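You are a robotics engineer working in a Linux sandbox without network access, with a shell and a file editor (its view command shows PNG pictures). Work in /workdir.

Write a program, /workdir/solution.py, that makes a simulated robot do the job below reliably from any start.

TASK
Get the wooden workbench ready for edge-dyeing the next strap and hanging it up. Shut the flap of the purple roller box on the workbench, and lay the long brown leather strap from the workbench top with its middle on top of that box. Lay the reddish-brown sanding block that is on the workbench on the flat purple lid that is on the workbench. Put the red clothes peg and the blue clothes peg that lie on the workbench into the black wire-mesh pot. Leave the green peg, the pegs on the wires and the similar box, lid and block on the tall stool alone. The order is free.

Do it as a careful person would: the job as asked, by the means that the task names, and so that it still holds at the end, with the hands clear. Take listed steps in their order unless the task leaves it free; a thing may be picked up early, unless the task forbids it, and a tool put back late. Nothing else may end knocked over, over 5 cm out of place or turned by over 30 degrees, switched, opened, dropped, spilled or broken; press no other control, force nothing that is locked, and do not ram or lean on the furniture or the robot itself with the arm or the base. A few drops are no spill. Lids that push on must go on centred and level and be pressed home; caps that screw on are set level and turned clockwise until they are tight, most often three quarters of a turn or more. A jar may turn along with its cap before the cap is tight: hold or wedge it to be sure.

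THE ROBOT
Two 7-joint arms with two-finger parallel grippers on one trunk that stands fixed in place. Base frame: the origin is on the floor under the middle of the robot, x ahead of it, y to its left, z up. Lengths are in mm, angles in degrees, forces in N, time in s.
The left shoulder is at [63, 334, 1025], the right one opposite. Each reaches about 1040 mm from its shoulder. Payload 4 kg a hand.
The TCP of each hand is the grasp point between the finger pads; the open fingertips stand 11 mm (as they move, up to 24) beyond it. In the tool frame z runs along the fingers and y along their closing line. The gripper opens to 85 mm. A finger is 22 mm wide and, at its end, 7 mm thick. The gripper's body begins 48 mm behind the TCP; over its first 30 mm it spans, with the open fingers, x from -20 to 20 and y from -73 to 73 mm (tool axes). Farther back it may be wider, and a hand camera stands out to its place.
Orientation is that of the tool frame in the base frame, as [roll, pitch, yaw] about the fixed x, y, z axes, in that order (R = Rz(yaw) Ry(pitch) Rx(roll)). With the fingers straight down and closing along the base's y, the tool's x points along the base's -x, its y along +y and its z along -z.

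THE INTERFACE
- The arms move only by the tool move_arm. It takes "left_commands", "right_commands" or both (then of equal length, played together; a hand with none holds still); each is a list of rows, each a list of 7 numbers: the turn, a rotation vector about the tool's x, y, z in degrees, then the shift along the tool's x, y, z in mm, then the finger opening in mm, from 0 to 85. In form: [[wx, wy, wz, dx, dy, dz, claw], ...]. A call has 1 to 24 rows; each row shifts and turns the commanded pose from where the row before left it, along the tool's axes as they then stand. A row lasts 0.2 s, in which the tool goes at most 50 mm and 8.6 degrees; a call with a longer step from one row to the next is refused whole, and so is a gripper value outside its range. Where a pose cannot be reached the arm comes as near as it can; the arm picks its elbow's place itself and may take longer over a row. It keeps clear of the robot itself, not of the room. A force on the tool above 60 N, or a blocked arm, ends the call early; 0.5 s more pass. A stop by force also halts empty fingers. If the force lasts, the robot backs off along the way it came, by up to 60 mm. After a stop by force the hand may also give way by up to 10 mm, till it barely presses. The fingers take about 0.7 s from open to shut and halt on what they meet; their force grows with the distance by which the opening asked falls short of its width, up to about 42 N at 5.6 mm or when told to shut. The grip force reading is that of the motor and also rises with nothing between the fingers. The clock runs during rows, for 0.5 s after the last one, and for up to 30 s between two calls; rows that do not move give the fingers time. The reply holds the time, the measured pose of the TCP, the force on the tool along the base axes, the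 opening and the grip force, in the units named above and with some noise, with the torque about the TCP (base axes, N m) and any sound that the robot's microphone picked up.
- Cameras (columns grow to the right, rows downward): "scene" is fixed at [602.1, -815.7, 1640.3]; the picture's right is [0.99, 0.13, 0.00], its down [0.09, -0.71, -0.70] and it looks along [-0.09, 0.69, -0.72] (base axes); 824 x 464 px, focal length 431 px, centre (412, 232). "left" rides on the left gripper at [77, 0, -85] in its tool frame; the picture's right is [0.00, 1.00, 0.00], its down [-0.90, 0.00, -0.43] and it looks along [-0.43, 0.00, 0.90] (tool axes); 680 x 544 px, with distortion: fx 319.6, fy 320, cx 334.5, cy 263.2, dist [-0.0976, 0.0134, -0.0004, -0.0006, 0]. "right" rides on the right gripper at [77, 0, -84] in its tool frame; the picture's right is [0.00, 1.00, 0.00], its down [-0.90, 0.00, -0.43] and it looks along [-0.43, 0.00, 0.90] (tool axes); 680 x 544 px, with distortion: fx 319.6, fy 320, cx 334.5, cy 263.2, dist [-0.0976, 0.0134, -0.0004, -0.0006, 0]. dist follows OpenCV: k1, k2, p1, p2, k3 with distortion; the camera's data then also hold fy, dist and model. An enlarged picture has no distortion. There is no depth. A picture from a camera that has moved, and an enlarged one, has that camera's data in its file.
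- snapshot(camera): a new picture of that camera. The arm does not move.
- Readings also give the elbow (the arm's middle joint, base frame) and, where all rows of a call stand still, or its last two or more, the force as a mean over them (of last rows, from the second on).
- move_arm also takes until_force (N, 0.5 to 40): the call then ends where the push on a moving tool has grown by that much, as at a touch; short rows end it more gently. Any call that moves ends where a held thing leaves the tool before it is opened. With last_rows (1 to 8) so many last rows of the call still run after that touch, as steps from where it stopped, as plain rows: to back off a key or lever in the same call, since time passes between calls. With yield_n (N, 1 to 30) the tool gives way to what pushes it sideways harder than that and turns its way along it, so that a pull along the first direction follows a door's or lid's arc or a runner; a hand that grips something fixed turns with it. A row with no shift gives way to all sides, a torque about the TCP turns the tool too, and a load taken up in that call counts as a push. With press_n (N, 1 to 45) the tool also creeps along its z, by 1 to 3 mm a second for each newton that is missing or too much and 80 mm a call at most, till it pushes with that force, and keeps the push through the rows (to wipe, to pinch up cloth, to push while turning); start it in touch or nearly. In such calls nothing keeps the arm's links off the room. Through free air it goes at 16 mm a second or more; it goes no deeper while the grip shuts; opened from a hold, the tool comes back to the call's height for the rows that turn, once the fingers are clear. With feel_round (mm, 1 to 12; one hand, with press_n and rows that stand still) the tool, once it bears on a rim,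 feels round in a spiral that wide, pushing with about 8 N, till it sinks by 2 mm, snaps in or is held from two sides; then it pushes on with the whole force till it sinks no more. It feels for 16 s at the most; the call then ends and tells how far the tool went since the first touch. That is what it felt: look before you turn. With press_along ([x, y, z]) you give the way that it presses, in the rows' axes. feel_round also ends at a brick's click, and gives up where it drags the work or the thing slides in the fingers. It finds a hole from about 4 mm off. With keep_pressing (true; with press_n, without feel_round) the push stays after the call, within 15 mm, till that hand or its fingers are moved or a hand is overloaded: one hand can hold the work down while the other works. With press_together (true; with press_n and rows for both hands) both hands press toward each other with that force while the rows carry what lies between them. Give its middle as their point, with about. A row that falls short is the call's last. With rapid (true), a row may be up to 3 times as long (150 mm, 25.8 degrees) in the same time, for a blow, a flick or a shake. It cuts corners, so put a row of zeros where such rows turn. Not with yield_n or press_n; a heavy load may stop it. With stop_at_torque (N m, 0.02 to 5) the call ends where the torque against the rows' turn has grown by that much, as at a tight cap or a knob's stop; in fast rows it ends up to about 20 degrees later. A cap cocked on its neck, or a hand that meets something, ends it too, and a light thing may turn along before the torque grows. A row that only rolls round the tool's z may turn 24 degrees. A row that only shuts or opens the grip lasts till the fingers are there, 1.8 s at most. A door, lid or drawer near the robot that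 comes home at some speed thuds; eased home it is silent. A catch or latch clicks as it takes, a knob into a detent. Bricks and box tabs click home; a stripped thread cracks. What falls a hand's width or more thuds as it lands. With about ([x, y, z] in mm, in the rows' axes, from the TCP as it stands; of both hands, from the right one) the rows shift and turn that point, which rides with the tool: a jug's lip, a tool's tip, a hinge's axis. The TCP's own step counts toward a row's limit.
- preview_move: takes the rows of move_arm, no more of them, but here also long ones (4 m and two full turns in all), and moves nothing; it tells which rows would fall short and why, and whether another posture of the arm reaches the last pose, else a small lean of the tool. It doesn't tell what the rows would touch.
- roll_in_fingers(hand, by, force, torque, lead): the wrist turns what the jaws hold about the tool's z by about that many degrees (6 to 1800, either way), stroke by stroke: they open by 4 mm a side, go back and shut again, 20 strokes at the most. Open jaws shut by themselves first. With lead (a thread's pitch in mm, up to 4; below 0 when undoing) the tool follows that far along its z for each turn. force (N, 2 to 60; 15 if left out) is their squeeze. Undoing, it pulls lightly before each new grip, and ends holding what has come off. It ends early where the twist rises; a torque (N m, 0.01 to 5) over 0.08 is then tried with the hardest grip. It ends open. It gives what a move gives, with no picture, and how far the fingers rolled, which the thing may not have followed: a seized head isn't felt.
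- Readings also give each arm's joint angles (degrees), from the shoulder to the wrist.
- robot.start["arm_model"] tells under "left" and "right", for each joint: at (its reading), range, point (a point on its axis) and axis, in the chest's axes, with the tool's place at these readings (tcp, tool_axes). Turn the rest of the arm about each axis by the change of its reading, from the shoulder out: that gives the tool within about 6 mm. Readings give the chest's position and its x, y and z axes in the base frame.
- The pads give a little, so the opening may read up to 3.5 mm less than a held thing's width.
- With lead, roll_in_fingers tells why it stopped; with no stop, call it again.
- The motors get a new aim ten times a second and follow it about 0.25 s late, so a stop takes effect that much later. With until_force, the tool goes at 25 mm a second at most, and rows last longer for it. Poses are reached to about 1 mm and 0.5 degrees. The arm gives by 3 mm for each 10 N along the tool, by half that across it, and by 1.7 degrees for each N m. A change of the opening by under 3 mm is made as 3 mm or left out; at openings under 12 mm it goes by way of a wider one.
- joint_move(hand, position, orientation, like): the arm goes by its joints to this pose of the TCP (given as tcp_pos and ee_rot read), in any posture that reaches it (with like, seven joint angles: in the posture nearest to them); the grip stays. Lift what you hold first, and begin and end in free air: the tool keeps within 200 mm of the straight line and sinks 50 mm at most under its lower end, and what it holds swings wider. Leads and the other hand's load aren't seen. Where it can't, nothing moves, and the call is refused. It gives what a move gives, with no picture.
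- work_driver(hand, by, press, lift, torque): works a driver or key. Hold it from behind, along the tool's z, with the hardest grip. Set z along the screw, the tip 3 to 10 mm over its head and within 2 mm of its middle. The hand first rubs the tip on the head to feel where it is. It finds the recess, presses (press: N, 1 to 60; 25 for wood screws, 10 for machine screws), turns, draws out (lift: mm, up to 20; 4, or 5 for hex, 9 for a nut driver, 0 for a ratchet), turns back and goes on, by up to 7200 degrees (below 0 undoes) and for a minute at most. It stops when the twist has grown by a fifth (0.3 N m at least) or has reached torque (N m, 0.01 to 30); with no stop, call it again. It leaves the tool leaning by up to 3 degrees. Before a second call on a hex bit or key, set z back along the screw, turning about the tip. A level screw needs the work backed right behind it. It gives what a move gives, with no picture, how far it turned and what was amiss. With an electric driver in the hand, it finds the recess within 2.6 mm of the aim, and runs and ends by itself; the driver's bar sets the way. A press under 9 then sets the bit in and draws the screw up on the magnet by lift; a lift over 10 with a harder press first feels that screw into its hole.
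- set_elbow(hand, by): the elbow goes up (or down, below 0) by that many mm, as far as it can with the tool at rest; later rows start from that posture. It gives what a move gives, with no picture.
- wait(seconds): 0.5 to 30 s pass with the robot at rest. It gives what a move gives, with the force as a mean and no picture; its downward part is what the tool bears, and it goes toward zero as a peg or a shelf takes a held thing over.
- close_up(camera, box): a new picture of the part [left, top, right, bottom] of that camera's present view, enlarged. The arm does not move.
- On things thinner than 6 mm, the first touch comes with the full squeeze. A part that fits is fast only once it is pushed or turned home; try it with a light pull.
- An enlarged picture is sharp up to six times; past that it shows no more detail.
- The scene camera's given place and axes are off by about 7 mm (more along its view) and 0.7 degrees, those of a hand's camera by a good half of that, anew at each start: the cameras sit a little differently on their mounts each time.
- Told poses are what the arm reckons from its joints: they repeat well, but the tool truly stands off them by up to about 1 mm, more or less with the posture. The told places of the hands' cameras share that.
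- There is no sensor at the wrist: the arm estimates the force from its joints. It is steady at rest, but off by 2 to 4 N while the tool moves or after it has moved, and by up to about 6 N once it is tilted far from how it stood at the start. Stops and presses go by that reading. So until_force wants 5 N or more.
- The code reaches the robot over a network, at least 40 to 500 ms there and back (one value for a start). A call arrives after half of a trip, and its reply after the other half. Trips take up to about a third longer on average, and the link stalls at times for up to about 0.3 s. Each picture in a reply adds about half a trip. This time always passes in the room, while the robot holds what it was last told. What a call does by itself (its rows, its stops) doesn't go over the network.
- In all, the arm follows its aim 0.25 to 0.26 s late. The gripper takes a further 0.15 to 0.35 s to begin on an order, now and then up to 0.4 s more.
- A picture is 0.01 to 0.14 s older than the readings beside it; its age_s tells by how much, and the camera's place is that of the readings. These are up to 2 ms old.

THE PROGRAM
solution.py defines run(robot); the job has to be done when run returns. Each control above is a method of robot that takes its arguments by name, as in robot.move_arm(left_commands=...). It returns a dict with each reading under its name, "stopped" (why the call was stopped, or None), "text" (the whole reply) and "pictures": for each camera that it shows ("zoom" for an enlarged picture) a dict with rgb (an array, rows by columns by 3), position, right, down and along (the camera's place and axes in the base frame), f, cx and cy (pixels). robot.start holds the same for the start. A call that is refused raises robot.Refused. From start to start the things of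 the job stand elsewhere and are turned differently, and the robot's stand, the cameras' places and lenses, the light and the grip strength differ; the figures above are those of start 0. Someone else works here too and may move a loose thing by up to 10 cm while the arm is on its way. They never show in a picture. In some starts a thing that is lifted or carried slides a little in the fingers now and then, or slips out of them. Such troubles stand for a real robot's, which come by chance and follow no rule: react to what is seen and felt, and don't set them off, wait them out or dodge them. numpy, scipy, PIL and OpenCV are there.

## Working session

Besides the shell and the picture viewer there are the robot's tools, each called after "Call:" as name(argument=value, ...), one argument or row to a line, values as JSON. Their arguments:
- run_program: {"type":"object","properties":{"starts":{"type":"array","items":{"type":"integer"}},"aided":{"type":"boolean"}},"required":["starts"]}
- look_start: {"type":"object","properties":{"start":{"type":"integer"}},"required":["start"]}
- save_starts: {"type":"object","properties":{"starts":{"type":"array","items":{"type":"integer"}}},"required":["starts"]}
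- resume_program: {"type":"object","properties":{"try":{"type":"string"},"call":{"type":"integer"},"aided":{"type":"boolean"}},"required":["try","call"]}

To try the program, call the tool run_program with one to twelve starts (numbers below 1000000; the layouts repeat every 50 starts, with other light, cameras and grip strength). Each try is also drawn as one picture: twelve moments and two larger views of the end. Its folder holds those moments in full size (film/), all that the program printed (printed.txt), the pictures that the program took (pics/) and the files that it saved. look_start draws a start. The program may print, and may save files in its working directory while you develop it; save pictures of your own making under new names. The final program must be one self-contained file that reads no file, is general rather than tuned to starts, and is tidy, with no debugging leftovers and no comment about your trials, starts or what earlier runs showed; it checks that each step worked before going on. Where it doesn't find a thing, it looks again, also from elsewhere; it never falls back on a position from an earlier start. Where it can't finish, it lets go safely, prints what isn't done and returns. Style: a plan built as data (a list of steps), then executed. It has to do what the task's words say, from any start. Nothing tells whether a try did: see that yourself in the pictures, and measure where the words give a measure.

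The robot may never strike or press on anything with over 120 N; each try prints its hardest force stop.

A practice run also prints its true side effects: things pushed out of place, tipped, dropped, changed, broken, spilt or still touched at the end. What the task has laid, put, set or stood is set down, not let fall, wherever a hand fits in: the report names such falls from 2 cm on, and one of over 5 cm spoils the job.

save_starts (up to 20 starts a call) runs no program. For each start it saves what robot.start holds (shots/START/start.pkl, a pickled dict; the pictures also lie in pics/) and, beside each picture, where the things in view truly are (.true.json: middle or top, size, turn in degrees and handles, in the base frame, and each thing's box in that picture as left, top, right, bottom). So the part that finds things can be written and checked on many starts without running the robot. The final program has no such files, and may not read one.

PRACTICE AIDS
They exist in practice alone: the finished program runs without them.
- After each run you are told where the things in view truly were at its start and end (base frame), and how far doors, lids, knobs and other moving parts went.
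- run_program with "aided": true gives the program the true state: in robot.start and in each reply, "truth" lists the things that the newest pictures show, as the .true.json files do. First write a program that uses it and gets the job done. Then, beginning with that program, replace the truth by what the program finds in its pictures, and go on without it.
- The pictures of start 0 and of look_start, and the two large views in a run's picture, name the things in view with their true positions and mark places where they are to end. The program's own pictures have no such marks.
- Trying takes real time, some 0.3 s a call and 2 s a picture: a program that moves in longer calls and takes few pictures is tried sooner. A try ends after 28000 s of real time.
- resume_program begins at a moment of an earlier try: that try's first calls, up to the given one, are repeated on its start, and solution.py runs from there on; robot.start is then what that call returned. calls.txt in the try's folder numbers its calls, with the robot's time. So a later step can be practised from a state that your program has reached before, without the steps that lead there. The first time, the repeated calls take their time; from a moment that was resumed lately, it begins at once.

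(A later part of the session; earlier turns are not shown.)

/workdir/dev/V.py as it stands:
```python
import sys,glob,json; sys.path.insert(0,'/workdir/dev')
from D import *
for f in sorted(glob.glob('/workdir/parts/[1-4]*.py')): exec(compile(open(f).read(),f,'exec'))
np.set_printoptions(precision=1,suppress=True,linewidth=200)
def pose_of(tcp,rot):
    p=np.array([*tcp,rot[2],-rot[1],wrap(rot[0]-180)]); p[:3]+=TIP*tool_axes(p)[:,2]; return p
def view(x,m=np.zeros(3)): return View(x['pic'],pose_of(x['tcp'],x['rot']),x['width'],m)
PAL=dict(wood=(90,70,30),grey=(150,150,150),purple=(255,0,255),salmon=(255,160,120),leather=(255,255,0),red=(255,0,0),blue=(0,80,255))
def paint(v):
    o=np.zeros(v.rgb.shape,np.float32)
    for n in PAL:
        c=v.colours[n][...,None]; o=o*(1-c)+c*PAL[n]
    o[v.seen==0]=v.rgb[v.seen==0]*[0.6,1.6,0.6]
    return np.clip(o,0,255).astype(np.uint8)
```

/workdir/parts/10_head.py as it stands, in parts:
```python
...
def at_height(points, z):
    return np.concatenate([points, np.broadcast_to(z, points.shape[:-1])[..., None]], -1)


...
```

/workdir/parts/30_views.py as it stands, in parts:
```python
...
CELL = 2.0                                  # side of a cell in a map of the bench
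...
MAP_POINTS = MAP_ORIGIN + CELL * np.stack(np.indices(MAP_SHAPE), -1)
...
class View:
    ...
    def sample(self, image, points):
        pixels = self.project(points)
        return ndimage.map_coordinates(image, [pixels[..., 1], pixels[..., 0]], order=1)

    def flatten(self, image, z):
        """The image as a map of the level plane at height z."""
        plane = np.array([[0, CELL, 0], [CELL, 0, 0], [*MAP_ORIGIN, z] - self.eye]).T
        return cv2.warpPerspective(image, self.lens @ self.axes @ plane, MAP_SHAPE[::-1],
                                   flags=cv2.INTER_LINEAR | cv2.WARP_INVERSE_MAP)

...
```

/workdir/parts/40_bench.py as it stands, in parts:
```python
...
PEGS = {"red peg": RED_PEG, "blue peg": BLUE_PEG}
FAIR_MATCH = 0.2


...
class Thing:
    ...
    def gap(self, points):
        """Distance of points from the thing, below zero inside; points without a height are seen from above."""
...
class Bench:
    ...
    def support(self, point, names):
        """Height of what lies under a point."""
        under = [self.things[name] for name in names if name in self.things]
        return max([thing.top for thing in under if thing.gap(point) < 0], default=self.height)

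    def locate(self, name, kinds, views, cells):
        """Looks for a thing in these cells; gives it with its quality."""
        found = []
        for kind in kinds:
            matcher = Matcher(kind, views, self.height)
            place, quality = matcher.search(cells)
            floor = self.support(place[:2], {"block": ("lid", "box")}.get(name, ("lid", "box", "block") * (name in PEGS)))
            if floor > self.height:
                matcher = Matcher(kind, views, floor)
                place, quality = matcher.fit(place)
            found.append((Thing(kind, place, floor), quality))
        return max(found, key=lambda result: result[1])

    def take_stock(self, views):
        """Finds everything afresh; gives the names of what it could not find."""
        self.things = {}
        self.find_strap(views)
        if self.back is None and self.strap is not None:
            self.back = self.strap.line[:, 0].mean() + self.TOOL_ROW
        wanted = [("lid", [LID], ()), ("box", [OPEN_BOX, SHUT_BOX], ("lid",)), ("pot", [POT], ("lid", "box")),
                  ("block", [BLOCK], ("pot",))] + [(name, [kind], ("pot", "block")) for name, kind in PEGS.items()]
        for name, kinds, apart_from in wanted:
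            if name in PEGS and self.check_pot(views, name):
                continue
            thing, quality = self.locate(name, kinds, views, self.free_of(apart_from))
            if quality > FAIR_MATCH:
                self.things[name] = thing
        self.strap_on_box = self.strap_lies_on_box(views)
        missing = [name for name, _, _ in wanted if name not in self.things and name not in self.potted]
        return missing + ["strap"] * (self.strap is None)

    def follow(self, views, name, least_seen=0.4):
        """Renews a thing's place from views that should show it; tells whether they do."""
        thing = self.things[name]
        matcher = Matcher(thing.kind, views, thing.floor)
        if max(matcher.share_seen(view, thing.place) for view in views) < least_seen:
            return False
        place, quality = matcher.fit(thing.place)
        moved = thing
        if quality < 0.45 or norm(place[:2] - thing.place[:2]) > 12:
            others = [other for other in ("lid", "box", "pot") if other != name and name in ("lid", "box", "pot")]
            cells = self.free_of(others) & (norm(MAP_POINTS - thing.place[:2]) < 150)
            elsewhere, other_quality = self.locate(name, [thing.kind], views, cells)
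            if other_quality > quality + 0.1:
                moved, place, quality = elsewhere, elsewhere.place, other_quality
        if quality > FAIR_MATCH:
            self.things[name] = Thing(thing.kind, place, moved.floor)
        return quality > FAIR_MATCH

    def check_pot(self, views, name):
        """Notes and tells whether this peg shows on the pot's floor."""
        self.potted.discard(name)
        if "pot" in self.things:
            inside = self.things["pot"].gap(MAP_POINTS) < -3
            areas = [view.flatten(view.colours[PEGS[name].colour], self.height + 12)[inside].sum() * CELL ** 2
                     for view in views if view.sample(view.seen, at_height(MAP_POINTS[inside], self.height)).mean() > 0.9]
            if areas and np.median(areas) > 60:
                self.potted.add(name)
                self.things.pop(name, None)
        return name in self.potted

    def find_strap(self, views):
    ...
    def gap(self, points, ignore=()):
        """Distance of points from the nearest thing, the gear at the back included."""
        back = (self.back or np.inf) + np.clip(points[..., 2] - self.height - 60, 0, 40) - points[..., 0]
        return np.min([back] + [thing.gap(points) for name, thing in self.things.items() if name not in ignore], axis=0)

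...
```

```bash
cd /workdir && cat parts/60_job.py parts/70_plan.py dev/debug.py build.sh dev/R.py
```

```text
# ---------------------------------------------------------------- the steps

@dataclass
class Grasp:
    """How a kind of thing is taken from above."""
    spots: tuple            # along the thing, the best first
    askew: tuple            # turns of the hand against the thing that still work
    opening: float
    width: float
    over_floor: float


PEG_GRASP = Grasp((3,), (0, -15, 15, -30, 30, -45, 45), 46.0, 26.0, 1.5)
BLOCK_GRASP = Grasp((0, -12, 12, -24, 24), (0, -10, 10, -20, 20), 80.0, 54.0, 3.0)

PINCH_OPENING = 40.0
PINCH_PITCH = 24.0
PINCH_FOLD = 14.0           # length of strap that goes into the fold on the inner side of a pinch
PINCH_OFFSETS = np.arange(390.0, 180.0, -20.0)
STRAP_CARRY, STRAP_SLACK = 200.0, 8.0


@dataclass
class Lane:
    """Where the strap is to lie: its middle and turn, and for each hand where it holds and lets go."""
    place: np.ndarray
    offsets: dict
    heights: dict


def strap_pose(point, z, yaw, roll=0.0):
    """The pose whose near fingertip corners, which make the pinch, stand at this point and height."""
    pose = np.stack(np.broadcast_arrays(point[..., 0], point[..., 1], z, yaw, PINCH_PITCH, roll), -1)
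    pose[..., :3] += 9 * tool_axes(pose)[..., 0]
    return pose


def strap_holding(place, offset, z, slack=0.0, roll=0.0):
    """The pose of the hand that holds the strap at this offset from its middle, the middle being at this place."""
    side = np.sign(offset)
    reach = offset - side * (PINCH_FOLD + slack / 2)
    return strap_pose(place[..., :2] + reach[..., None] * heading(place[..., 2] + 90), z, place[..., 2], -side * roll)


class Job(Worker):
    def __init__(self, robot):
        super().__init__(robot)
        self.flap_pressed_home = False

    def require(self, names):
        known = self.bench.things.keys() | ({"strap"} if self.bench.strap else set())
        if not known >= set(names):
            raise Trouble("not found: " + ", ".join(sorted(set(names) - known)))

    # ---- the flap

    def flap_is_shut(self):
        return self.flap_pressed_home and "box" in self.bench.things and self.bench.things["box"].kind is SHUT_BOX

    def flap_way(self, start, along, over_hinge):
        """From a pose behind the flap, the pose this far in front of the hinge and over it."""
        box = self.bench.things["box"]
        aside = np.clip(to_thing(box.place, start[..., :2])[..., 1], HINGE[1] - 15, HINGE[1] + 15)
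        pose = start.copy()
        pose[..., :2] = to_bench(box.place, np.stack(np.broadcast_arrays(HINGE[0] + along, aside), -1))
        pose[..., 2] = box.floor + HINGE[2] + over_hinge - lowest_corner(start, 0.0)
        return pose

    def plan_flap(self, hands):
        box = self.bench.things["box"]
        behind, aside, turn, pitch, roll = with_leans(grid([48, 42], np.arange(-30, 31, 10), np.arange(-120, 121, 30)))
        points = to_bench(box.place, HINGE[:2] + np.c_[-behind, aside])
        poses = np.c_[points, np.full(len(turn), box.floor + HINGE[2] + 38), wrap(box.place[2] + turn), pitch, roll]
        cost = 0.3 * abs(aside) + (48 - behind) + 0.08 * abs(turn) + 10 * (abs(turn) > 90) + 0.5 * np.hypot(pitch, roll)

        def clearance(batch):
            start = poses[batch]
            way = np.array([start, self.flap_way(start, 0, 38), self.flap_way(start, 44, 0)])
            behind_flap = Thing(OPEN_BOX, box.place, box.floor).gap(hand_at(start, 0.0)).min(-1)
            return np.minimum(self.bench.clearance(way, 0.0, ignore=["box"]).min(0), 4 * behind_flap)

        hand, best = self.choose(hands, poses, cost, clearance)
        return hand, poses[best]

    def shut_flap(self):
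        """Pushes the flap over from behind with the shut fingers and presses it home."""
        arms = self.arms
        hand, start = self.home_in("box", self.plan_flap, [(0, 90), (0, 25)], opening=0.0)
        clicks = arms.clicks
        self.hover({hand: start}, direct=True)
        arms.go({hand: self.flap_way(start, 24, 36)}, step=5.0, until_force=self.GUARD)
        arms.move({hand: self.flap_way(start, 44, 18)}, step=5.0, until_force=self.GUARD)
        touched = arms.feel(hand, self.flap_way(start, 44, -6), force=8.0)
        if not touched:
            raise Trouble("the flap was not under the fingers")
        for force in (14.0, 22.0, 32.0, 44.0):
            if arms.clicks == clicks:
                arms.press([hand], force, [0.0] * 8)
        self.flap_pressed_home = arms.clicks > clicks or arms.pose[hand][2] < self.flap_way(start, 44, 7)[2]
        self.look_over(hand, "box", [OPEN_BOX, SHUT_BOX])

    def look_over(self, hand, name, kinds):
        """Finds a thing afresh from above its last place."""
        bench = self.bench
        point = bench.things[name].place[:2]
        self.rise([hand])
        self.hover({hand: np.array([*point, bench.height, self.arms.pose[hand][3], 0, 0])}, back=25, up=170)
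        view = self.view(hand)
        thing, quality = bench.locate(name, kinds, [view], bench.work_area() & (norm(MAP_POINTS - point) < 70))
        if quality <= FAIR_MATCH:
            raise Trouble(f"the {name} does not show where it should be")
        bench.things[name] = thing
        return view

    # ---- picking and placing

    def pick(self, name, grasp):
        arms, bench = self.arms, self.bench

        def plan(hands):
            thing = bench.things[name]
            spot, askew, flip, pitch, roll = with_leans(grid(grasp.spots, grasp.askew, [0, 180]))
            points = to_bench(thing.place, np.c_[spot, 0 * spot])
            poses = np.c_[points, 0 * spot, wrap(thing.place[2] + askew + flip), pitch, roll]
            lowest = np.minimum(lowest_corner(poses, grasp.opening), lowest_corner(poses, grasp.width))
            poses[:, 2] = thing.floor + grasp.over_floor - lowest
            cost = 0.25 * abs(spot - grasp.spots[0]) + 0.4 * abs(askew) + 0.5 * abs(pitch) + abs(roll) + 0.05 * roll ** 2
            ignore = [other for other, under in bench.things.items() if other == name or under.top <= thing.floor + 1]
            hand, best = self.choose(hands, poses, cost, lambda batch: bench.clearance(poses[batch], grasp.opening, ignore))
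            return hand, poses[best]

        hand, pose = self.home_in(name, plan, [(0, TRAVEL), (0, 36)], grasp.opening)
        self.hover({hand: pose}, up=20, direct=True)
        if arms.feel(hand, pose):
            if arms.pose[hand][2] > pose[2] + 4:
                raise Trouble(f"the fingers came down on something beside the {name}")
            arms.go({hand: lifted(arms.pose[hand], 1.5)})
        arms.grip([hand], 0.0)
        self.holds[hand] = Hold(name, arms.pose[hand] * [1, 1, 1, 1, 1, 0], bench.things.pop(name))
        if not 0.3 * grasp.width < arms.width(hand) < grasp.width + 10:
            raise Trouble(f"the fingers did not close on the {name}")
        self.rise([hand])
        self.check_grip(hand)
        return hand

    def placings(self, hand, middle, yaws):
        """Poses that bring the middle of the held thing's underside to this point, with the thing's tilt at each."""
        hold = self.holds[hand]
        yaw, pitch, roll = with_leans(wrap(yaws)[:, None])
        poses = np.c_[np.zeros((len(yaw), 3)), yaw, pitch, roll]
        axes = tool_axes(poses)
        poses[:, :3] = middle - axes @ hold.in_tool(at_height(hold.thing.place[:2], hold.thing.floor))
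        return poses, np.degrees(np.arccos(np.clip(axes[:, 2] @ tool_axes(hold.pose)[2], -1, 1)))

    # ---- the pegs

    def peg_is_potted(self, name):
        return name in self.bench.potted

    def pot_peg(self, name):
        """Takes the peg by its spring and lets it go as deep in the pot as the fingers get."""
        arms, bench = self.arms, self.bench
        hand = self.pick(name, PEG_GRASP)

        def plan(hands):
            pot = bench.things["pot"]
            poses, tilt = self.placings(hand, at_height(pot.place[:2], pot.top - 27), np.arange(-120.0, 121.0, 15.0))
            cost = 0.2 * tilt + norm(poses[:, 4:])
            _, best = self.choose(hands, poses, cost, lambda batch: bench.clearance(poses[batch], 36.0, ["pot", *PEGS]))
            return hand, poses[best]

        for _ in range(4):
            _, pose = self.home_in("pot", plan, [(0, 70), (0, 40)], hands=[hand])
            self.hover({hand: pose}, up=36, direct=True)
            arms.feel(hand, pose, force=5.0)
            self.check_grip(hand)
            if arms.pose[hand][2] < pose[2] + 12 and self.is_in_pot(hand):
                break
            self.rise([hand])
        else:
            raise Trouble(f"the {name} does not go into the pot")
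        arms.grip([hand], arms.width(hand) + 9)
        del self.holds[hand]
        self.rise([hand])
        self.look_into_pot()
        if name not in bench.potted:
            raise Trouble(f"the {name} does not show in the pot")

    def is_in_pot(self, hand):
        view = self.see_past_hold(hand, self.view(hand))
        held = self.holds[hand].corners(view.pose).mean(0)
        return self.bench.follow([view], "pot") and norm(self.bench.things["pot"].place[:2] - held[:2]) < 20

    # ---- the block

    def block_is_on_lid(self):
        block, lid = self.bench.things.get("block"), self.bench.things.get("lid")
        return bool(block and lid and lid.gap(block.place[:2]) < -28)

    def lay_block(self):
        """Takes the block across its width and sets it on the middle of the lid, lengthwise if it can."""
        arms, bench = self.arms, self.bench
        hand = self.pick("block", BLOCK_GRASP)
        hold, last_stage = self.holds[hand], (45, 45)

        def plan(hands):
            lid = bench.things["lid"]
            lengthwise = lid.place[2] - hold.thing.place[2] + hold.pose[3]
            poses, tilt = self.placings(hand, at_height(lid.place[:2], lid.top), lengthwise + np.arange(0.0, 360.0, 15.0))
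            cost = 3 * tilt + 0.25 * abs(wrap(poses[:, 3] - lengthwise, 180))

            def clearance(batch):
                way = np.array([poses[batch], stood_off(poses[batch], *last_stage)])
                load = bench.gap(hold.corners(way), ["lid"]).min(-1)
                return np.minimum(bench.clearance(way, BLOCK_GRASP.opening, ["lid"]), load).min(0)

            return hand, poses[self.choose(hands, poses, cost, clearance)[1]]

        _, pose = self.home_in("lid", plan, [(80, 120), last_stage], hands=[hand])
        self.hover({hand: pose}, up=20, direct=True)
        touched = arms.feel(hand, lifted(pose, -10))
        self.check_grip(hand)
        if not touched:
            raise Trouble("the lid was not under the block")
        arms.grip([hand], BLOCK_GRASP.opening)
        del self.holds[hand]
        bench.things["block"] = replace(hold.thing, place=bench.things["lid"].place)
        bench.follow([self.look_over(hand, "block", [BLOCK])], "lid")

    # ---- the strap

    def strap_is_laid(self):
        return self.bench.strap_on_box

    def pinch_costs(self, hand, stage):
        """The offsets from the strap's middle at which this hand can pinch it, with their costs."""
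        bench, strap = self.bench, self.bench.strap
        offsets = SIDE[hand] * PINCH_OFFSETS
        poses = strap_pose(strap.at(offsets), bench.height + 2, strap.square(offsets))
        way = np.array([[self.arms.within_reach(hand, pose) for pose in part] for part in (poses, stood_off(poses, *stage))])
        cost = 0.2 * (PINCH_OFFSETS[0] - PINCH_OFFSETS) + crowding(bench.clearance(way, PINCH_OPENING).min(0))
        usable = (offsets > strap.offsets[0] + 35) & (offsets < strap.offsets[-1] - 35) & np.isfinite(cost)
        usable &= (map_value(bench.inset, strap.at(offsets)) > 25) & (self.arms.spare_reach(hand, way[0]) > -2)
        if not usable.any():
            raise Trouble(f"the {hand} hand cannot get at the strap")
        return dict(zip(offsets[usable], cost[usable]))

    def plan_lane(self, pinch_costs):
        """The best straight line across the box: off the pot, and if it can be, off the rest and on the bench."""
        bench, box = self.bench, self.bench.things["box"]
        turn, aside, along = grid(np.arange(-60, 61, 2.5), np.arange(-18, 19, 6), [-15, 0, 15]).T
        places = np.c_[box.place[:2] + turned(np.c_[aside, along], turn), turn]
        stations = np.linspace(-STRAP_LENGTH / 2, STRAP_LENGTH / 2, 89)
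        points = places[:, None, :2] + stations[:, None] * heading(turn + 90)[:, None]
        overhang = (map_value(bench.inset, points) < 8).mean(-1) * STRAP_LENGTH
        costs = 0.1 * abs(turn) + (aside / 4.5) ** 2 + (along / 6) ** 2 + 0.5 * overhang + 8 * (overhang > 0)
        costs += crowding(bench.back - 10 - points[..., 0].max(-1))
        for name, thing in bench.things.items():
            gap = thing.gap(points).min(-1) - STRAP_WIDTH / 2
            if name == "pot":
                costs += crowding(gap - 12)
            elif name != "box":
                costs += 6 * ramp(gap, 30, 8) + (15 if name == "block" else 35) * ramp(gap, 8, -5)

        best = (np.inf, None)
        for i in np.argsort(costs):
            if costs[i] >= best[0]:
                break
            total, lane = costs[i], Lane(places[i], {}, {})
            for hand, options in pinch_costs.items():
                offset, rise = grid(list(options), [7, 30, 48]).T
                poses = strap_holding(places[i], offset, bench.height + rise)
                cost = np.repeat(list(options.values()), 3) + 0.4 * rise + crowding(bench.clearance(poses, PINCH_OPENING))
                cost += 1e3 * (self.arms.spare_reach(hand, poses) < -30)
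                total += cost.min()
                lane.offsets[hand], lane.heights[hand] = offset[cost.argmin()], bench.height + rise[cost.argmin()]
            best = min(best, (total, lane), key=lambda choice: choice[0])
        if best[0] > 1e3:
            raise Trouble("there is no room for the strap across the box")
        return best[1]

    def pinch_point(self, hand, offset):
        """Where the hand's camera now shows this point of the strap."""
        bench, view = self.bench, self.view(hand)
        line = trace_strap([view], bench.height + 2, bench.work_area())
        point, end = bench.strap.at(offset), bench.strap.line[-1 if offset > 0 else 0]
        if line is None or norm(line - point).min() > 15:
            raise Trouble("the strap is not where it was")
        end_shows = view.sample(view.seen, at_height(end + grid([-20, 20], [-20, 20]), bench.height)).min() > 0.9
        if end_shows and norm(line[[0, -1]] - end).min() > 22:
            raise Trouble("the strap's end is not where it was")
        return line[norm(line - point).argmin()]

    def pinch_strap(self, offsets, stage):
        """Pinches up a fold near each end; gives the place of the straight line between the two."""
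        arms, bench, strap = self.arms, self.bench, self.bench.strap

        def poses(points):
            return {hand: strap_pose(points[hand], bench.height + 2, strap.square(offsets[hand])) for hand in HANDS}

        self.hover(poses({hand: strap.at(offsets[hand]) for hand in HANDS}), *stage, opening=PINCH_OPENING)
        points = {hand: self.pinch_point(hand, offsets[hand]) for hand in HANDS}
        self.hover(poses(points), up=12, direct=True)
        for hand, pose in poses(points).items():
            if not arms.feel(hand, lifted(pose, -8)) or arms.pose[hand][2] > pose[2] + 8:
                raise Trouble(f"the {hand} hand did not come down on the strap")
        arms.press(HANDS, 10.0, [PINCH_OPENING] * 2 + [0.0] * 6)
        self.holds = {hand: Hold("strap", pose) for hand, pose in poses(points).items()}
        for hand in HANDS:
            self.check_grip(hand)
        share = offsets["left"] / (offsets["left"] - offsets["right"])
        chord = points["right"] - points["left"]
        return np.append(points["left"] + share * chord, bearing(-chord) - 90)

    def carry_strap(self, offsets, start, goal, step=20.0, **options):
        """Moves both hands from one stand of (x, y, yaw, left z, right z, slack, roll) to another, strap taut."""
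        way = abs(goal - start)
        count = int(np.ceil((norm(way[:2]) + np.radians(way[2]) * STRAP_LENGTH / 2 + way[3:5].max()) / step + way[6] / 6)) + 1
        stands = np.linspace(start, goal, count + 1)[1:]
        paths = {hand: strap_holding(stands[:, :3], np.full(count, offsets[hand]), stands[:, 3 + i], *stands[:, 5:].T)
                 for i, hand in enumerate(HANDS)}
        arrived = self.arms.follow(paths, **options)
        for hand in HANDS:
            self.check_grip(hand)
        if not arrived:
            raise Trouble("carrying the strap was stopped: " + self.arms.reading["stopped"])
        return goal

    def lay_strap(self):
        """Lifts the strap near both ends, carries it taut over the box and lowers it across."""
        arms, bench, stage = self.arms, self.bench, (35, 70)
        self.survey()
        self.require(["strap", "box"])
        if bench.things["box"].kind is not SHUT_BOX:
            raise Trouble("the flap is still open")
        lane = self.plan_lane({hand: self.pinch_costs(hand, stage) for hand in HANDS})
        offsets, low, high = lane.offsets, bench.height + 8, bench.height + STRAP_CARRY
        place = self.pinch_strap(offsets, stage)
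        arms.go({hand: strap_holding(place, offsets[hand], low, STRAP_SLACK) for hand in HANDS}, step=5.0)
        stand = self.carry_strap(offsets, np.r_[place, low, low, STRAP_SLACK, 0], np.r_[place, high, high, STRAP_SLACK, 0])
        for _ in range(3):
            stand = self.carry_strap(offsets, stand, np.r_[lane.place, high, high, STRAP_SLACK, 14])
            views = [self.view(hand) for hand in HANDS]
            before = {name: thing.place for name, thing in bench.things.items()}
            for name in before:
                bench.follow(views, name, least_seen=0.7)
            if all(norm((bench.things[name].place - was)[:2]) < 12 for name, was in before.items()):
                break
            lane = self.plan_lane({hand: {offsets[hand]: 0.0} for hand in HANDS})
        stand = self.carry_strap(offsets, stand, np.r_[lane.place, high - 50, high - 50, STRAP_SLACK, 0])
        heights = [lane.heights[hand] for hand in HANDS]
        self.carry_strap(offsets, stand, np.r_[lane.place, heights, STRAP_SLACK / 2, 0], step=5.0, until_force=15.0)
        arms.grip(HANDS, PINCH_OPENING)
        self.holds = {}
        self.survey()


# ---------------------------------------------------------------- the plan

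@dataclass
class Step:
    title: str
    needs: tuple
    action: object
    is_done: object
    arguments: tuple = ()


PLAN = [
    Step("shut the flap of the roller box", ("box",), Job.shut_flap, Job.flap_is_shut),
    Step("put the red peg into the pot", ("red peg", "pot"), Job.pot_peg, Job.peg_is_potted, ("red peg",)),
    Step("put the blue peg into the pot", ("blue peg", "pot"), Job.pot_peg, Job.peg_is_potted, ("blue peg",)),
    Step("lay the sanding block on the lid", ("block", "lid"), Job.lay_block, Job.block_is_on_lid),
    Step("lay the strap across the roller box", (), Job.lay_strap, Job.strap_is_laid),
]
ATTEMPTS = 4
ROUNDS = 3


def carry_out(job, step):
    """Tries a step until it is seen to be done; after a mishap it lets go and looks the bench over."""
    for _ in range(ATTEMPTS):
        if step.is_done(job, *step.arguments):
            return
        try:
            job.require(step.needs)
            step.action(job, *step.arguments)
        except (Trouble, job.robot.Refused) as trouble:
            print(f"{step.title}: {trouble}")
            job.let_go()
            job.survey()


def run(robot):
    job = Job(robot)
    undone = PLAN
    try:
        job.get_bearings()
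        job.survey()
        for _ in range(ROUNDS):
            for step in undone:
                carry_out(job, step)
            undone = [step for step in PLAN if not step.is_done(job, *step.arguments)]
            if not undone:
                break
        job.park(HANDS)
    except (Trouble, robot.Refused) as trouble:
        print("giving up:", trouble)
        job.let_go()
    for step in undone:
        print("not done:", step.title)
    if not undone:
        print("all steps are done")


# ================= development only
import pickle, time as _time, traceback as _tb
np.set_printoptions(precision=1, suppress=True, linewidth=220)
_LOG = open('log.txt', 'w'); _PICS = []; _TRUTH = {}
def _log(*a): print(*a, file=_LOG, flush=True)
def _wrap(cls, name, show=lambda self, a, k, r: ''):
    f = getattr(cls, name)
    def g(self, *a, **k):
        r = f(self, *a, **k)
        _log(name, show(self, a, k, r)); return r
    setattr(cls, name, g)
def _note(self, reading, _f=Arms.note):
    _f(self, reading)
    _log(f"   t{reading['time_s']:.1f}", *[f"{h[0]} {self.measured(h)} w{self.width(h):.1f} F{np.array(reading[h+'_ft_force'])}" for h in HANDS],
         (reading['stopped'] or '')[:70], [l for l in reading['text'].splitlines() if l.startswith('heard')] or '')
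Arms.note = _note
def _view(self, hand):
    r = self.robot.snapshot(camera=hand); p = r['pictures'][hand]
    a = (p, self.arms.measured(hand), self.arms.width(hand), self.mount_error[hand].copy())
    q = dict(p); q['rgb'] = cv2.imencode('.png', p['rgb'])[1]
    _PICS.append((q, *a[1:], hand, r.get('truth')))
    _log('view', len(_PICS) - 1, hand, [(t['name'][-8:], np.array(t['centre']).astype(int).tolist(), t.get('yaw', t.get('now'))) for t in r.get('truth') or [] if t['name'] not in ('peg jaw', 'dye roller') and t['centre'][1] < 700] if _VERBOSE else '')
    return View(*a)
_VERBOSE = True
Worker.view = _view
def _fit(self, guess, any_turn=False, _f=Matcher.fit):
    r = _f(self, guess, any_turn)
    if not any_turn and r[1] > -1: _log('     fit', self.kind.colour, self.kind.height, guess, '->', r[0], f'q{r[1]:.2f}')
    return r
Matcher.fit = _fit
_wrap(Bench, 'locate', lambda s, a, k, r: f'{a[0]} {r[0].place} floor {r[0].floor:.0f} q{r[1]:.2f}' + (' shut' if r[0].kind is SHUT_BOX else ''))
_wrap(Bench, 'take_stock', lambda s, a, k, r: f'missing {r} potted {s.potted} on box {s.strap_on_box} strap ' + (f'{s.strap.at(0.)} {s.strap.line[[0,-1]].ravel()} {s.strap.offsets[[0,-1]]}' if s.strap else 'none'))
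_wrap(Bench, 'check_pot', lambda s, a, k, r: f'{a[1]} {r}')
_wrap(Worker, 'try_hand', lambda s, a, k, r: f'{a[0]} height {r:.1f} (seen {s.bench.height}) mount {s.mount_error[a[0]]}')
_wrap(Worker, 'choose', lambda s, a, k, r: f'{r[0]} {a[1][r[1]]} cost {a[2][r[1]]:.1f} clear {a[3](np.array([r[1]]))}')
_wrap(Job, 'plan_lane', lambda s, a, k, r: f'{r}')
_wrap(Job, 'pinch_point', lambda s, a, k, r: f'{a} {r} survey {s.bench.strap.at(a[1])}')
_print = print
def print(*a, **k):
    _print(*a, **k)
    if 'file' not in k: _print('PRINT', *a, file=_LOG, flush=True)
_carry = carry_out
def carry_out(job, step):
    _log('==== STEP', step.title); _carry(job, step)
_run = run
def run(robot):
    try: _run(robot)
    except Exception: print(_tb.format_exc()[-900:])
    pickle.dump(_PICS, open('views.pkl', 'wb'))
#!/bin/sh
cd /workdir; cat parts/[0-9]*.py > solution.py
if [ "$1" != final ]; then cat dev/debug.py $1 >> solution.py; fi
python3 -m py_compile solution.py && wc -l solution.py
exec(open('/workdir/dev/V.py').read())
import time
def load(run):
    return pickle.load(open(glob.glob(f'/workdir/runs/{run}*/views.pkl')[0],'rb'))
def mk(e):
    p=dict(e[0]); p['rgb']=cv2.imdecode(p['rgb'],1); return View(p,e[1],e[2],e[3])
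def show(run,idx,cols=4,W=480,painted=False):
    P=load(run); ims=[]
    for i in idx:
        v=mk(P[i]); im=np.clip(v.rgb,0,255).astype(np.uint8); cv2.putText(im,str(i),(45,75),0,1.2,(0,255,0),3); ims.append(im)
        if painted: ims.append(paint(v))
    tile(ims,cols,W)
if __name__=='__main__' and len(sys.argv)>2 and sys.argv[0].endswith('R.py'):
    pt=sys.argv[2]=='p'; show(sys.argv[1],[int(a) for a in sys.argv[2+pt:]],painted=pt)
```

```bash
cd /workdir && python3 - <<'E'
import re
p='parts/40_bench.py'; s=open(p).read()
s=s.replace('''FAIR_MATCH = 0.2
''','''FAIR_MATCH, GOOD_MATCH = 0.2, 0.45
MAY_LIE_ON = {"block": ("lid", "box"), **{name: ("lid", "box", "block") for name in PEGS}}
''')
s=s.replace('''            floor = self.support(place[:2], {"block": ("lid", "box")}.get(name, ("lid", "box", "block") * (name in PEGS)))
''','''            floor = self.support(place[:2], MAY_LIE_ON.get(name, ()))
''')
s=s.replace('''            if quality > FAIR_MATCH:
                self.things[name] = thing
        self.strap_on_box''','''            if quality > (GOOD_MATCH if name in self.potted else FAIR_MATCH):
                self.things[name] = thing
                self.potted.discard(name)
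        self.strap_on_box''')
s=s.replace("if quality < 0.45 or","if quality < GOOD_MATCH or")
s=s.replace('''        """Notes and tells whether this peg shows on the pot's floor."""
        self.potted.discard(name)
        if "pot" in self.things:
            inside = self.things["pot"].gap(MAP_POINTS) < -3
            areas = [view.flatten(view.colours[PEGS[name].colour], self.height + 12)[inside].sum() * CELL ** 2
                     for view in views if view.sample(view.seen, at_height(MAP_POINTS[inside], self.height)).mean() > 0.9]
            if areas and np.median(areas) > 60:
                self.potted.add(name)
                self.things.pop(name, None)
        return name in self.potted
''','''        """Tells whether this peg shows on the pot's floor. It then counts as potted, even if the other covers it."""
        if "pot" not in self.things:
            return False
        inside = self.things["pot"].gap(MAP_POINTS) < -3
        areas = [view.flatten(view.colours[PEGS[name].colour], self.height + 12)[inside].sum() * CELL ** 2
                 for view in views if view.sample(view.seen, at_height(MAP_POINTS[inside], self.height)).mean() > 0.9]
        shows = bool(areas) and np.median(areas) > 60
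        if shows:
            self.potted.add(name)
            self.things.pop(name, None)
        return shows
''')
open(p,'w').write(s)
E
./build.sh
```

```text
1434 solution.py
```

Call:
run_program(
  starts=[0,2,8,9],
  aided=true,
)

```text
start 0: the program ran to its end; ended at 277 s after 139 calls; force stops 0; side effects: none; picture: runs/011_start0/film.png
truly, at the start (base frame, mm): sanding block middle [716.0, 500.0, 808.0], turned 73.0 degrees; roller box lid middle [682.0, 200.0, 810.0], turned -177.0 degrees; clothes peg middle [690.0, -179.0, 806.0], turned -44.0 degrees; pen pot middle [643.0, -476.0, 849.0], turned 48.0 degrees; clothes peg middle [690.0, -299.0, 806.0], turned -45.0 degrees; roller box flap middle [604.0, -126.0, 858.0], turned to 115.0 degrees (shut 0.0, open 115.0); 19 mm leather strap middle [786.0, 85.0, 801.0], its own corners [[770.0, -71.0, 801.0], [804.0, -355.0, 801.0], [804.0, 525.0, 801.0], [785.0, 525.0, 801.0]], 100% lying open; roller box middle [589.0, -63.0, 816.0], turned 110.0 degrees; dye roller middle [580.0, -42.0, 821.0], turned to -0.0 degrees (shut 0.0, open 360.0)
truly, at the end (base frame, mm): sanding block middle [683.0, 201.0, 828.0], turned 4.0 degrees; roller box lid middle [682.0, 200.0, 810.0], turned -177.0 degrees; clothes peg middle [652.0, -475.0, 821.0], turned -176.0 degrees; pen pot middle [642.0, -475.0, 849.0], turned 48.0 degrees; clothes peg middle [636.0, -480.0, 810.0], turned -66.0 degrees; roller box flap middle [591.0, -88.0, 831.0], turned to -0.0 degrees (shut 0.0, open 115.0); 19 mm leather strap middle [773.0, 315.0, 801.0], its own corners [[756.0, 160.0, 801.0], [785.0, -125.0, 801.0], [798.0, 754.0, 796.0], [779.0, 754.0, 796.0]], 100% lying open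; roller box middle [590.0, -63.0, 816.0], turned 110.0 degrees; peg tray middle [895.0, 630.0, 812.0], turned 0.0 degrees; peg jaw middle [895.0, 660.0, 810.0], turned to -0.0 degrees (shut 0.0, open 27.0); sponge middle [890.0, -200.0, 816.0]; clothes peg middle [896.0, 665.0, 810.0], turned -100.0 degrees; leather offcut middle [790.0, -450.0, 801.0], its own corners [[820.0, -471.0, 801.0], [826.0, -453.0, 801.0], [760.0, -429.0, 801.0], [754.0, -447.0, 801.0]], 100% lying open; batch card middle [890.0, 460.0, 800.0], its own corners [[852.0, 524.0, 800.0], [852.0, 396.0, 800.0], [928.0, 396.0, 800.0], [928.0, 523.0, 800.0]], 100% lying open; desk fan middle [1035.0, -380.0, 999.0], turned 0.0 degrees; peg jaw middle [652.0, -478.0, 816.0], turned to -0.0 degrees (shut 0.0, open 27.0)
truly, parts that move: roller box flap turns from 0 (shut) to 115 (open) degrees: 115 at the start, -0 to 115 on the way, -0 at the end; dye roller turns from 0 (shut) to 360 (open) degrees: -0 at the start, -0.2 to -0 on the way, -0.2 at the end; peg jaw turns from 0 (shut) to 27 (open) degrees: -0 at the start, -0 to -0 on the way, -0 at the end; peg jaw turns from 0 (shut) to 27 (open) degrees: -0 at the start, -0 to -0 on the way, -0 at the end; peg jaw turns from 0 (shut) to 27 (open) degrees: -0 at the start, -0 to -0 on the way, -0 at the end; desk fan vanes turns from 0 (shut) to 180 (open) degrees: 0 at the start, 0 to 0 on the way, 0 at the end; peg jaw turns from 0 (shut) to 27 (open) degrees: -0 at the start, -0 to -0 on the way, -0 at the end; peg jaw turns from 0 (shut) to 27 (open) degrees: -0 at the start, -0 to -0 on the way, -0 at the end
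lay the strap across the roller box: the right hand does not hold the strap
giving up: a move was stopped: stopped in row 2 (right hand): the held thing left the tool; the commanded pose is now the measured one
not done: shut the flap of the roller box
not done: put the red peg into the pot
not done: put the blue peg into the pot
not done: lay the sanding block on the lid
not done: lay the strap across the roller box

start 2: the program ran to its end; ended at 272 s after 157 calls; force stops 0; side effects: none; picture: runs/011_start2/film.png
truly, at the start (base frame, mm): sanding block middle [609.0, 268.0, 808.0], turned 44.0 degrees; roller box lid middle [664.0, 99.0, 810.0], turned -40.0 degrees; clothes peg middle [740.0, -179.0, 806.0], turned -43.0 degrees; pen pot middle [698.0, -431.0, 849.0], turned 53.0 degrees; clothes peg middle [740.0, -299.0, 806.0], turned -44.0 degrees; roller box flap middle [684.0, -194.0, 858.0], turned to 115.0 degrees (shut 0.0, open 115.0); 19 mm leather strap middle [836.0, 85.0, 801.0], its own corners [[820.0, -71.0, 801.0], [854.0, -355.0, 801.0], [854.0, 525.0, 801.0], [835.0, 525.0, 801.0]], 100% lying open; roller box middle [619.0, -189.0, 816.0], turned -178.0 degrees; dye roller middle [596.0, -191.0, 821.0], turned to -0.0 degrees (shut 0.0, open 360.0)
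truly, at the end (base frame, mm): sanding block middle [666.0, 101.0, 828.0], turned -41.0 degrees; roller box lid middle [664.0, 99.0, 810.0], turned -40.0 degrees; clothes peg middle [662.0, -351.0, 823.0], turned 144.0 degrees; pen pot middle [665.0, -346.0, 849.0], turned 53.0 degrees; clothes peg middle [663.0, -344.0, 810.0], turned -152.0 degrees; roller box flap middle [643.0, -196.0, 831.0], turned to -0.0 degrees (shut 0.0, open 115.0); 19 mm leather strap middle [622.0, -171.0, 816.0], its own corners [[578.0, -311.0, 803.0], [538.0, -593.0, 799.0], [725.0, 240.0, 801.0], [707.0, 244.0, 801.0]], 100% lying open; roller box middle [619.0, -189.0, 816.0], turned -178.0 degrees; peg jaw middle [667.0, -348.0, 823.0], turned to -0.0 degrees (shut 0.0, open 27.0); peg jaw middle [668.0, -346.0, 810.0], turned to -0.0 degrees (shut 0.0, open 27.0); dye roller middle [596.0, -191.0, 821.0], turned to 1.6 degrees (shut 0.0, open 360.0)
truly, parts that move: roller box flap turns from 0 (shut) to 115 (open) degrees: 115 at the start, -0 to 115 on the way, -0 at the end; dye roller turns from 0 (shut) to 360 (open) degrees: -0 at the start, -0 to 1.6 on the way, 1.6 at the end; peg jaw turns from 0 (shut) to 27 (open) degrees: -0 at the start, -0 to -0 on the way, -0 at the end; peg jaw turns from 0 (shut) to 27 (open) degrees: -0 at the start, -0 to -0 on the way, -0 at the end; peg jaw turns from 0 (shut) to 27 (open) degrees: -0 at the start, -0 to -0 on the way, -0 at the end; desk fan vanes turns from 0 (shut) to 180 (open) degrees: 0 at the start, 0 to 0 on the way, 0 at the end; buckle prong turns from 0 (shut) to 170 (open) degrees: -0 at the start, -0 to -0 on the way, -0 at the end; peg jaw turns from 0 (shut) to 27 (open) degrees: -0 at the start, -0 to -0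 on the way, -0 at the end
trying the left hand: the fingertips do not stand out against the bench
all steps are done

start 8: the program ran to its end; ended at 566 s after 369 calls; force stops 0; side effects: none; picture: runs/011_start8/film.png
truly, at the start (base frame, mm): sanding block middle [755.0, 532.0, 808.0], turned -176.0 degrees; roller box lid middle [618.0, 294.0, 810.0], turned -79.0 degrees; clothes peg middle [790.0, -179.0, 806.0], turned -44.0 degrees; pen pot middle [714.0, -34.0, 849.0], turned -98.0 degrees; clothes peg middle [790.0, -299.0, 806.0], turned -44.0 degrees; roller box flap middle [824.0, 204.0, 858.0], turned to 115.0 degrees (shut 0.0, open 115.0); 19 mm leather strap middle [886.0, 85.0, 801.0], its own corners [[870.0, -71.0, 801.0], [904.0, -355.0, 801.0], [904.0, 525.0, 801.0], [885.0, 525.0, 801.0]], 100% lying open; roller box middle [807.0, 141.0, 816.0], turned -99.0 degrees
truly, at the end (base frame, mm): sanding block middle [621.0, 294.0, 828.0], turned 100.0 degrees; roller box lid middle [618.0, 294.0, 810.0], turned -79.0 degrees; clothes peg middle [724.0, -33.0, 817.0], turned -160.0 degrees; pen pot middle [714.0, -34.0, 849.0], turned -98.0 degrees; clothes peg middle [703.0, -39.0, 810.0], turned -159.0 degrees; roller box flap middle [819.0, 163.0, 831.0], turned to -0.0 degrees (shut 0.0, open 115.0); 19 mm leather strap middle [886.0, 85.0, 801.0], its own corners [[870.0, -71.0, 801.0], [904.0, -355.0, 801.0], [904.0, 525.0, 801.0], [885.0, 525.0, 801.0]], 100% lying open; roller box middle [808.0, 140.0, 816.0], turned -99.0 degrees
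truly, parts that move: roller box flap turns from 0 (shut) to 115 (open) degrees: 115 at the start, -0 to 115 on the way, -0 at the end; dye roller turns from 0 (shut) to 360 (open) degrees: -0 at the start, -0.1 to -0 on the way, -0.1 at the end; peg jaw turns from 0 (shut) to 27 (open) degrees: -0 at the start, -0 to -0 on the way, -0 at the end; peg jaw turns from 0 (shut) to 27 (open) degrees: -0 at the start, -0 to -0 on the way, -0 at the end; peg jaw turns from 0 (shut) to 27 (open) degrees: -0 at the start, -0 to -0 on the way, -0 at the end; desk fan vanes turns from 0 (shut) to 180 (open) degrees: 0 at the start, 0 to 0 on the way, 0 at the end; peg jaw turns from 0 (shut) to 27 (open) degrees: -0 at the start, -0 to -0 on the way, -0 at the end; peg jaw turns from 0 (shut) to 27 (open) degrees: -0 at the start, -0 to -0 on the way, -0 at the end
lay the strap across the roller box: a hand did not get to its place
lay the strap across the roller box: a hand did not get to its place
lay the strap across the roller box: a hand did not get to its place
lay the strap across the roller box: a hand did not get to its place
lay the strap across the roller box: a hand did not get to its place
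lay the strap across the roller box: a hand did not get to its place
lay the strap across the roller box: a hand did not get to its place
lay the strap across the roller box: a hand did not get to its place
lay the strap across the roller box: a hand did not get to its place
lay the strap across the roller box: a hand did not get to its place
lay the strap across the roller box: a hand did not get to its place
lay the strap across the roller box: a hand did not get to its place
not done: lay the strap across the roller box

start 9: the program ran to its end; ended at 670 s after 400 calls; force stops 0; side effects: none; picture: runs/011_start9/film.png
truly, at the start (base frame, mm): sanding block middle [821.0, 167.0, 808.0], turned 69.0 degrees; roller box lid middle [640.0, 248.0, 810.0], turned 94.0 degrees; clothes peg middle [790.0, -179.0, 806.0], turned -43.0 degrees; pen pot middle [699.0, -178.0, 849.0], turned -90.0 degrees; clothes peg middle [790.0, -299.0, 806.0], turned -45.0 degrees; roller box flap middle [642.0, -122.0, 858.0], turned to 115.0 degrees (shut 0.0, open 115.0); 19 mm leather strap middle [886.0, 85.0, 801.0], its own corners [[870.0, -71.0, 801.0], [904.0, -355.0, 801.0], [904.0, 525.0, 801.0], [885.0, 525.0, 801.0]], 100% lying open; roller box middle [640.0, -57.0, 816.0], turned 98.0 degrees; dye roller middle [636.0, -34.0, 821.0], turned to -0.0 degrees (shut 0.0, open 360.0)
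truly, at the end (base frame, mm): sanding block middle [640.0, 243.0, 828.0], turned 93.0 degrees; roller box lid middle [640.0, 248.0, 810.0], turned 94.0 degrees; clothes peg middle [699.0, -168.0, 823.0], turned 46.0 degrees; pen pot middle [699.0, -178.0, 849.0], turned -90.0 degrees; clothes peg middle [698.0, -178.0, 810.0], turned -150.0 degrees; roller box flap middle [636.0, -82.0, 831.0], turned to -0.0 degrees (shut 0.0, open 115.0); 19 mm leather strap middle [886.0, 85.0, 801.0], its own corners [[870.0, -71.0, 801.0], [904.0, -355.0, 801.0], [904.0, 525.0, 801.0], [885.0, 525.0, 801.0]], 100% lying open; roller box middle [640.0, -57.0, 816.0], turned 98.0 degrees
truly, parts that move: roller box flap turns from 0 (shut) to 115 (open) degrees: 115 at the start, -0 to 115 on the way, -0 at the end; dye roller turns from 0 (shut) to 360 (open) degrees: -0 at the start, -0 to -0 on the way, -0 at the end; peg jaw turns from 0 (shut) to 27 (open) degrees: -0 at the start, -0 to -0 on the way, -0 at the end; peg jaw turns from 0 (shut) to 27 (open) degrees: -0 at the start, -0 to -0 on the way, -0 at the end; peg jaw turns from 0 (shut) to 27 (open) degrees: -0 at the start, -0 to -0 on the way, -0 at the end; peg jaw turns from 0 (shut) to 27 (open) degrees: -0 at the start, -0 to -0 on the way, -0 at the end; peg jaw turns from 0 (shut) to 27 (open) degrees: -0 at the start, -0 to -0 on the way, -0 at the end; peg jaw turns from 0 (shut) to 27 (open) degrees: -0 at the start, -0 to -0 on the way, -0 at the end
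put the blue peg into the pot: the fingers did not close on the blue peg
put the blue peg into the pot: the fingers did not close on the blue peg
lay the strap across the roller box: a hand did not get to its place
lay the strap across the roller box: a hand did not get to its place
lay the strap across the roller box: a hand did not get to its place
lay the strap across the roller box: a hand did not get to its place
lay the strap across the roller box: a hand did not get to its place
lay the strap across the roller box: a hand did not get to its place
lay the strap across the roller box: a hand did not get to its place
lay the strap across the roller box: a hand did not get to its place
lay the strap across the roller box: a hand did not get to its place
lay the strap across the roller box: a hand did not get to its place
lay the strap across the roller box: a hand did not get to its place
lay the strap across the roller box: a hand did not get to its place
not done: lay the strap across the roller box
```

```bash
ls /workdir/runs
```

```text
002_start1
003_start5
004_start9
005_start17
006_start3
007_start17
008_start1
009_start0
009_start15
009_start19
009_start3
009_start52
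009_start55
009_start61
009_start8
009_start9
010_start1
011_start0
011_start2
011_start8
011_start9
```

```bash
cd /workdir; awk '/==== STEP lay the strap/{f=1} f' runs/011_start0/log.txt | grep -v '^     fit' | cut -c1-260 | sed -n '14,70p'
```

```text
locate box [591.9 -57.3 109.5] floor 800 q0.69 shut
locate pot [ 647.  -481.5    0. ] floor 800 q0.35
locate block [682.9 203.5   2.5] floor 820 q0.68
check_pot red peg True
check_pot blue peg True
take_stock missing [] potted {'blue peg', 'red peg'} on box False strap [777.7  83.8] [ 801.6 -354.   793.6  522. ] [-438.6  438.6]
plan_lane Lane(place=array([579.9, -56.8,  -2.5]), offsets={'left': np.float64(390.0), 'right': np.float64(-390.0)}, heights={'left': np.float64(807.0280035082847), 'right': np.float64(807.0280035082847)})
   t236.2 l [766.2 472.6 939.8   0.   23.7  -0.3] w39.5 F[-0.6  0.6  0.1] r [ 772.4 -307.3  941.2    2.7   24.     0.3] w40.7 F[-0.3  0.4  0.8]  
   t240.4 l [766.7 471.9 875.1   0.   23.7  -0.3] w39.5 F[0.8 1.2 2.3] r [ 773.  -306.1  876.9    2.7   24.     0.3] w40.7 F[ 0.5 -1.   0.4]  
view 41 left [('ng block', [683, 201, 828], 4.0), (' box lid', [682, 200, 810], -177.0), ('thes peg', [652, -475, 821], -176.0), ('pen pot', [642, -475, 849], 48.0), ('thes peg', [636, -480, 810], -66.0), ('box flap', [591, -88, 831], -0.0), ('er strap', [786,
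pinch_point ('left', np.float64(390.0)) [796.4 473. ] survey [794.6 473.4]
view 42 right [('ng block', [683, 201, 828], 4.0), (' box lid', [682, 200, 810], -177.0), ('thes peg', [652, -475, 821], -176.0), ('pen pot', [642, -475, 849], 48.0), ('thes peg', [636, -480, 810], -66.0), ('box flap', [591, -88, 831], -0.0), ('er strap', [786
pinch_point ('right', np.float64(-390.0)) [ 796.3 -306. ] survey [ 799.9 -305.4]
   t245.9 l [803.2 471.8 816.    0.   23.7  -0.3] w39.5 F[-1.3  1.   0.8] r [ 804.4 -304.8  818.8    2.7   24.     0.3] w40.7 F[0.5 0.3 0.3]  
   t247.1 l [804.7 473.7 817.7  -0.3  24.1   0.3] w39.5 F[0.4 0.8 1.4] r [ 804.4 -304.9  818.8    2.7   24.     0.3] w40.7 F[0.8 0.3 0.5]  
   t249.0 l [804.7 473.9 804.7  -0.3  24.1   0.3] w39.5 F[-0.8  0.8  2.8] r [ 804.4 -304.8  818.8    2.7   24.     0.3] w40.7 F[0.4 0.6 0.2] stopped in row 5 (left hand): the force on the tool changed by as much 
   t251.1 l [804.6 474.  804.7  -0.3  24.1   0.3] w39.5 F[-1.   0.5  1.5] r [ 804.8 -305.1  804.7    2.7   24.     0.3] w40.7 F[-0.4 -0.7  1.9] stopped in row 5 (right hand): the force on the tool changed by as muc 
   t258.3 l [807.7 470.7 805.8  -0.5  24.7   0.1] w3.4 F[-1.  -2.7  9.9] r [ 806.1 -303.9  806.1    2.7   24.7    0.4] w0.0 F[-1.5  0.8 10.1]  
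PRINT lay the strap across the roller box: the right hand does not hold the strap
   t260.4 l [805.6 467.2 928.8  -0.2  24.   -0.1] w3.4 F[-0.4 -5.3 -0.4] r [ 806.4 -301.3  806.     2.7   24.7    0.6] w0.0 F[-1.2  2.4 10.3]  
   t261.4 l [808.  468.2 939.9  -0.6  24.8  -0.2] w3.4 F[-0.3 -6.8 -0.3] r [ 806.7 -299.9  806.1    2.8   24.8    0.7] w0.0 F[-0.2  3.9 10.1]  
   t263.1 l [787.8 596.5 952.8  -0.6  24.9   0.3] w3.0 F[-0.8  1.2  1.5] r [ 805.7 -300.   804.3    2.8   24.6    0.6] w0.0 F[-1.8  4.1  9.7]  
   t268.7 l [786.2 592.9 836.1  -0.6  24.5   0.5] w3.0 F[-0.2  0.8  2.3] r [ 805.7 -300.1  804.3    2.8   24.6    0.6] w0.0 F[-1.8  4.5  9.7]  
   t270.5 l [786.7 591.9 812.3  -0.6  24.5   0.6] w3.4 F[-0.7  0.8  3.6] r [ 805.7 -300.1  804.3    2.8   24.6    0.6] w0.0 F[-1.8  4.5  9.7]  
   t273.1 l [786.2 591.5 811.4  -0.5  24.6   0.3] w28.5 F[-0.2  0.8  3.5] r [ 805.7 -300.1  804.3    2.8   24.6    0.6] w0.0 F[-1.4  4.2  9.9]  
   t274.5 l [787.2 591.4 849.6  -0.5  24.6   0.3] w28.5 F[0.  1.1 0.7] r [ 805.  -304.4  836.1    2.7   24.2    0.3] w0.0 F[ 0.3 -0.2  0. ] stopped in row 2 (right hand): the held thing left the tool; the comma 
PRINT giving up: a move was stopped: stopped in row 2 (right hand): the held thing left the tool; the commanded pose is now the measured one
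   t277.1 l [786.9 591.5 940.   -0.5  24.5   0.2] w28.5 F[-0.9  0.3  0.8] r [ 804.9 -304.5  940.3    2.7   24.2    0.2] w0.0 F[0.4 0.  1. ]  
PRINT not done: shut the flap of the roller box
PRINT not done: put the red peg into the pot
PRINT not done: put the blue peg into the pot
PRINT not done: lay the sanding block on the lid
PRINT not done: lay the strap across the roller box
```

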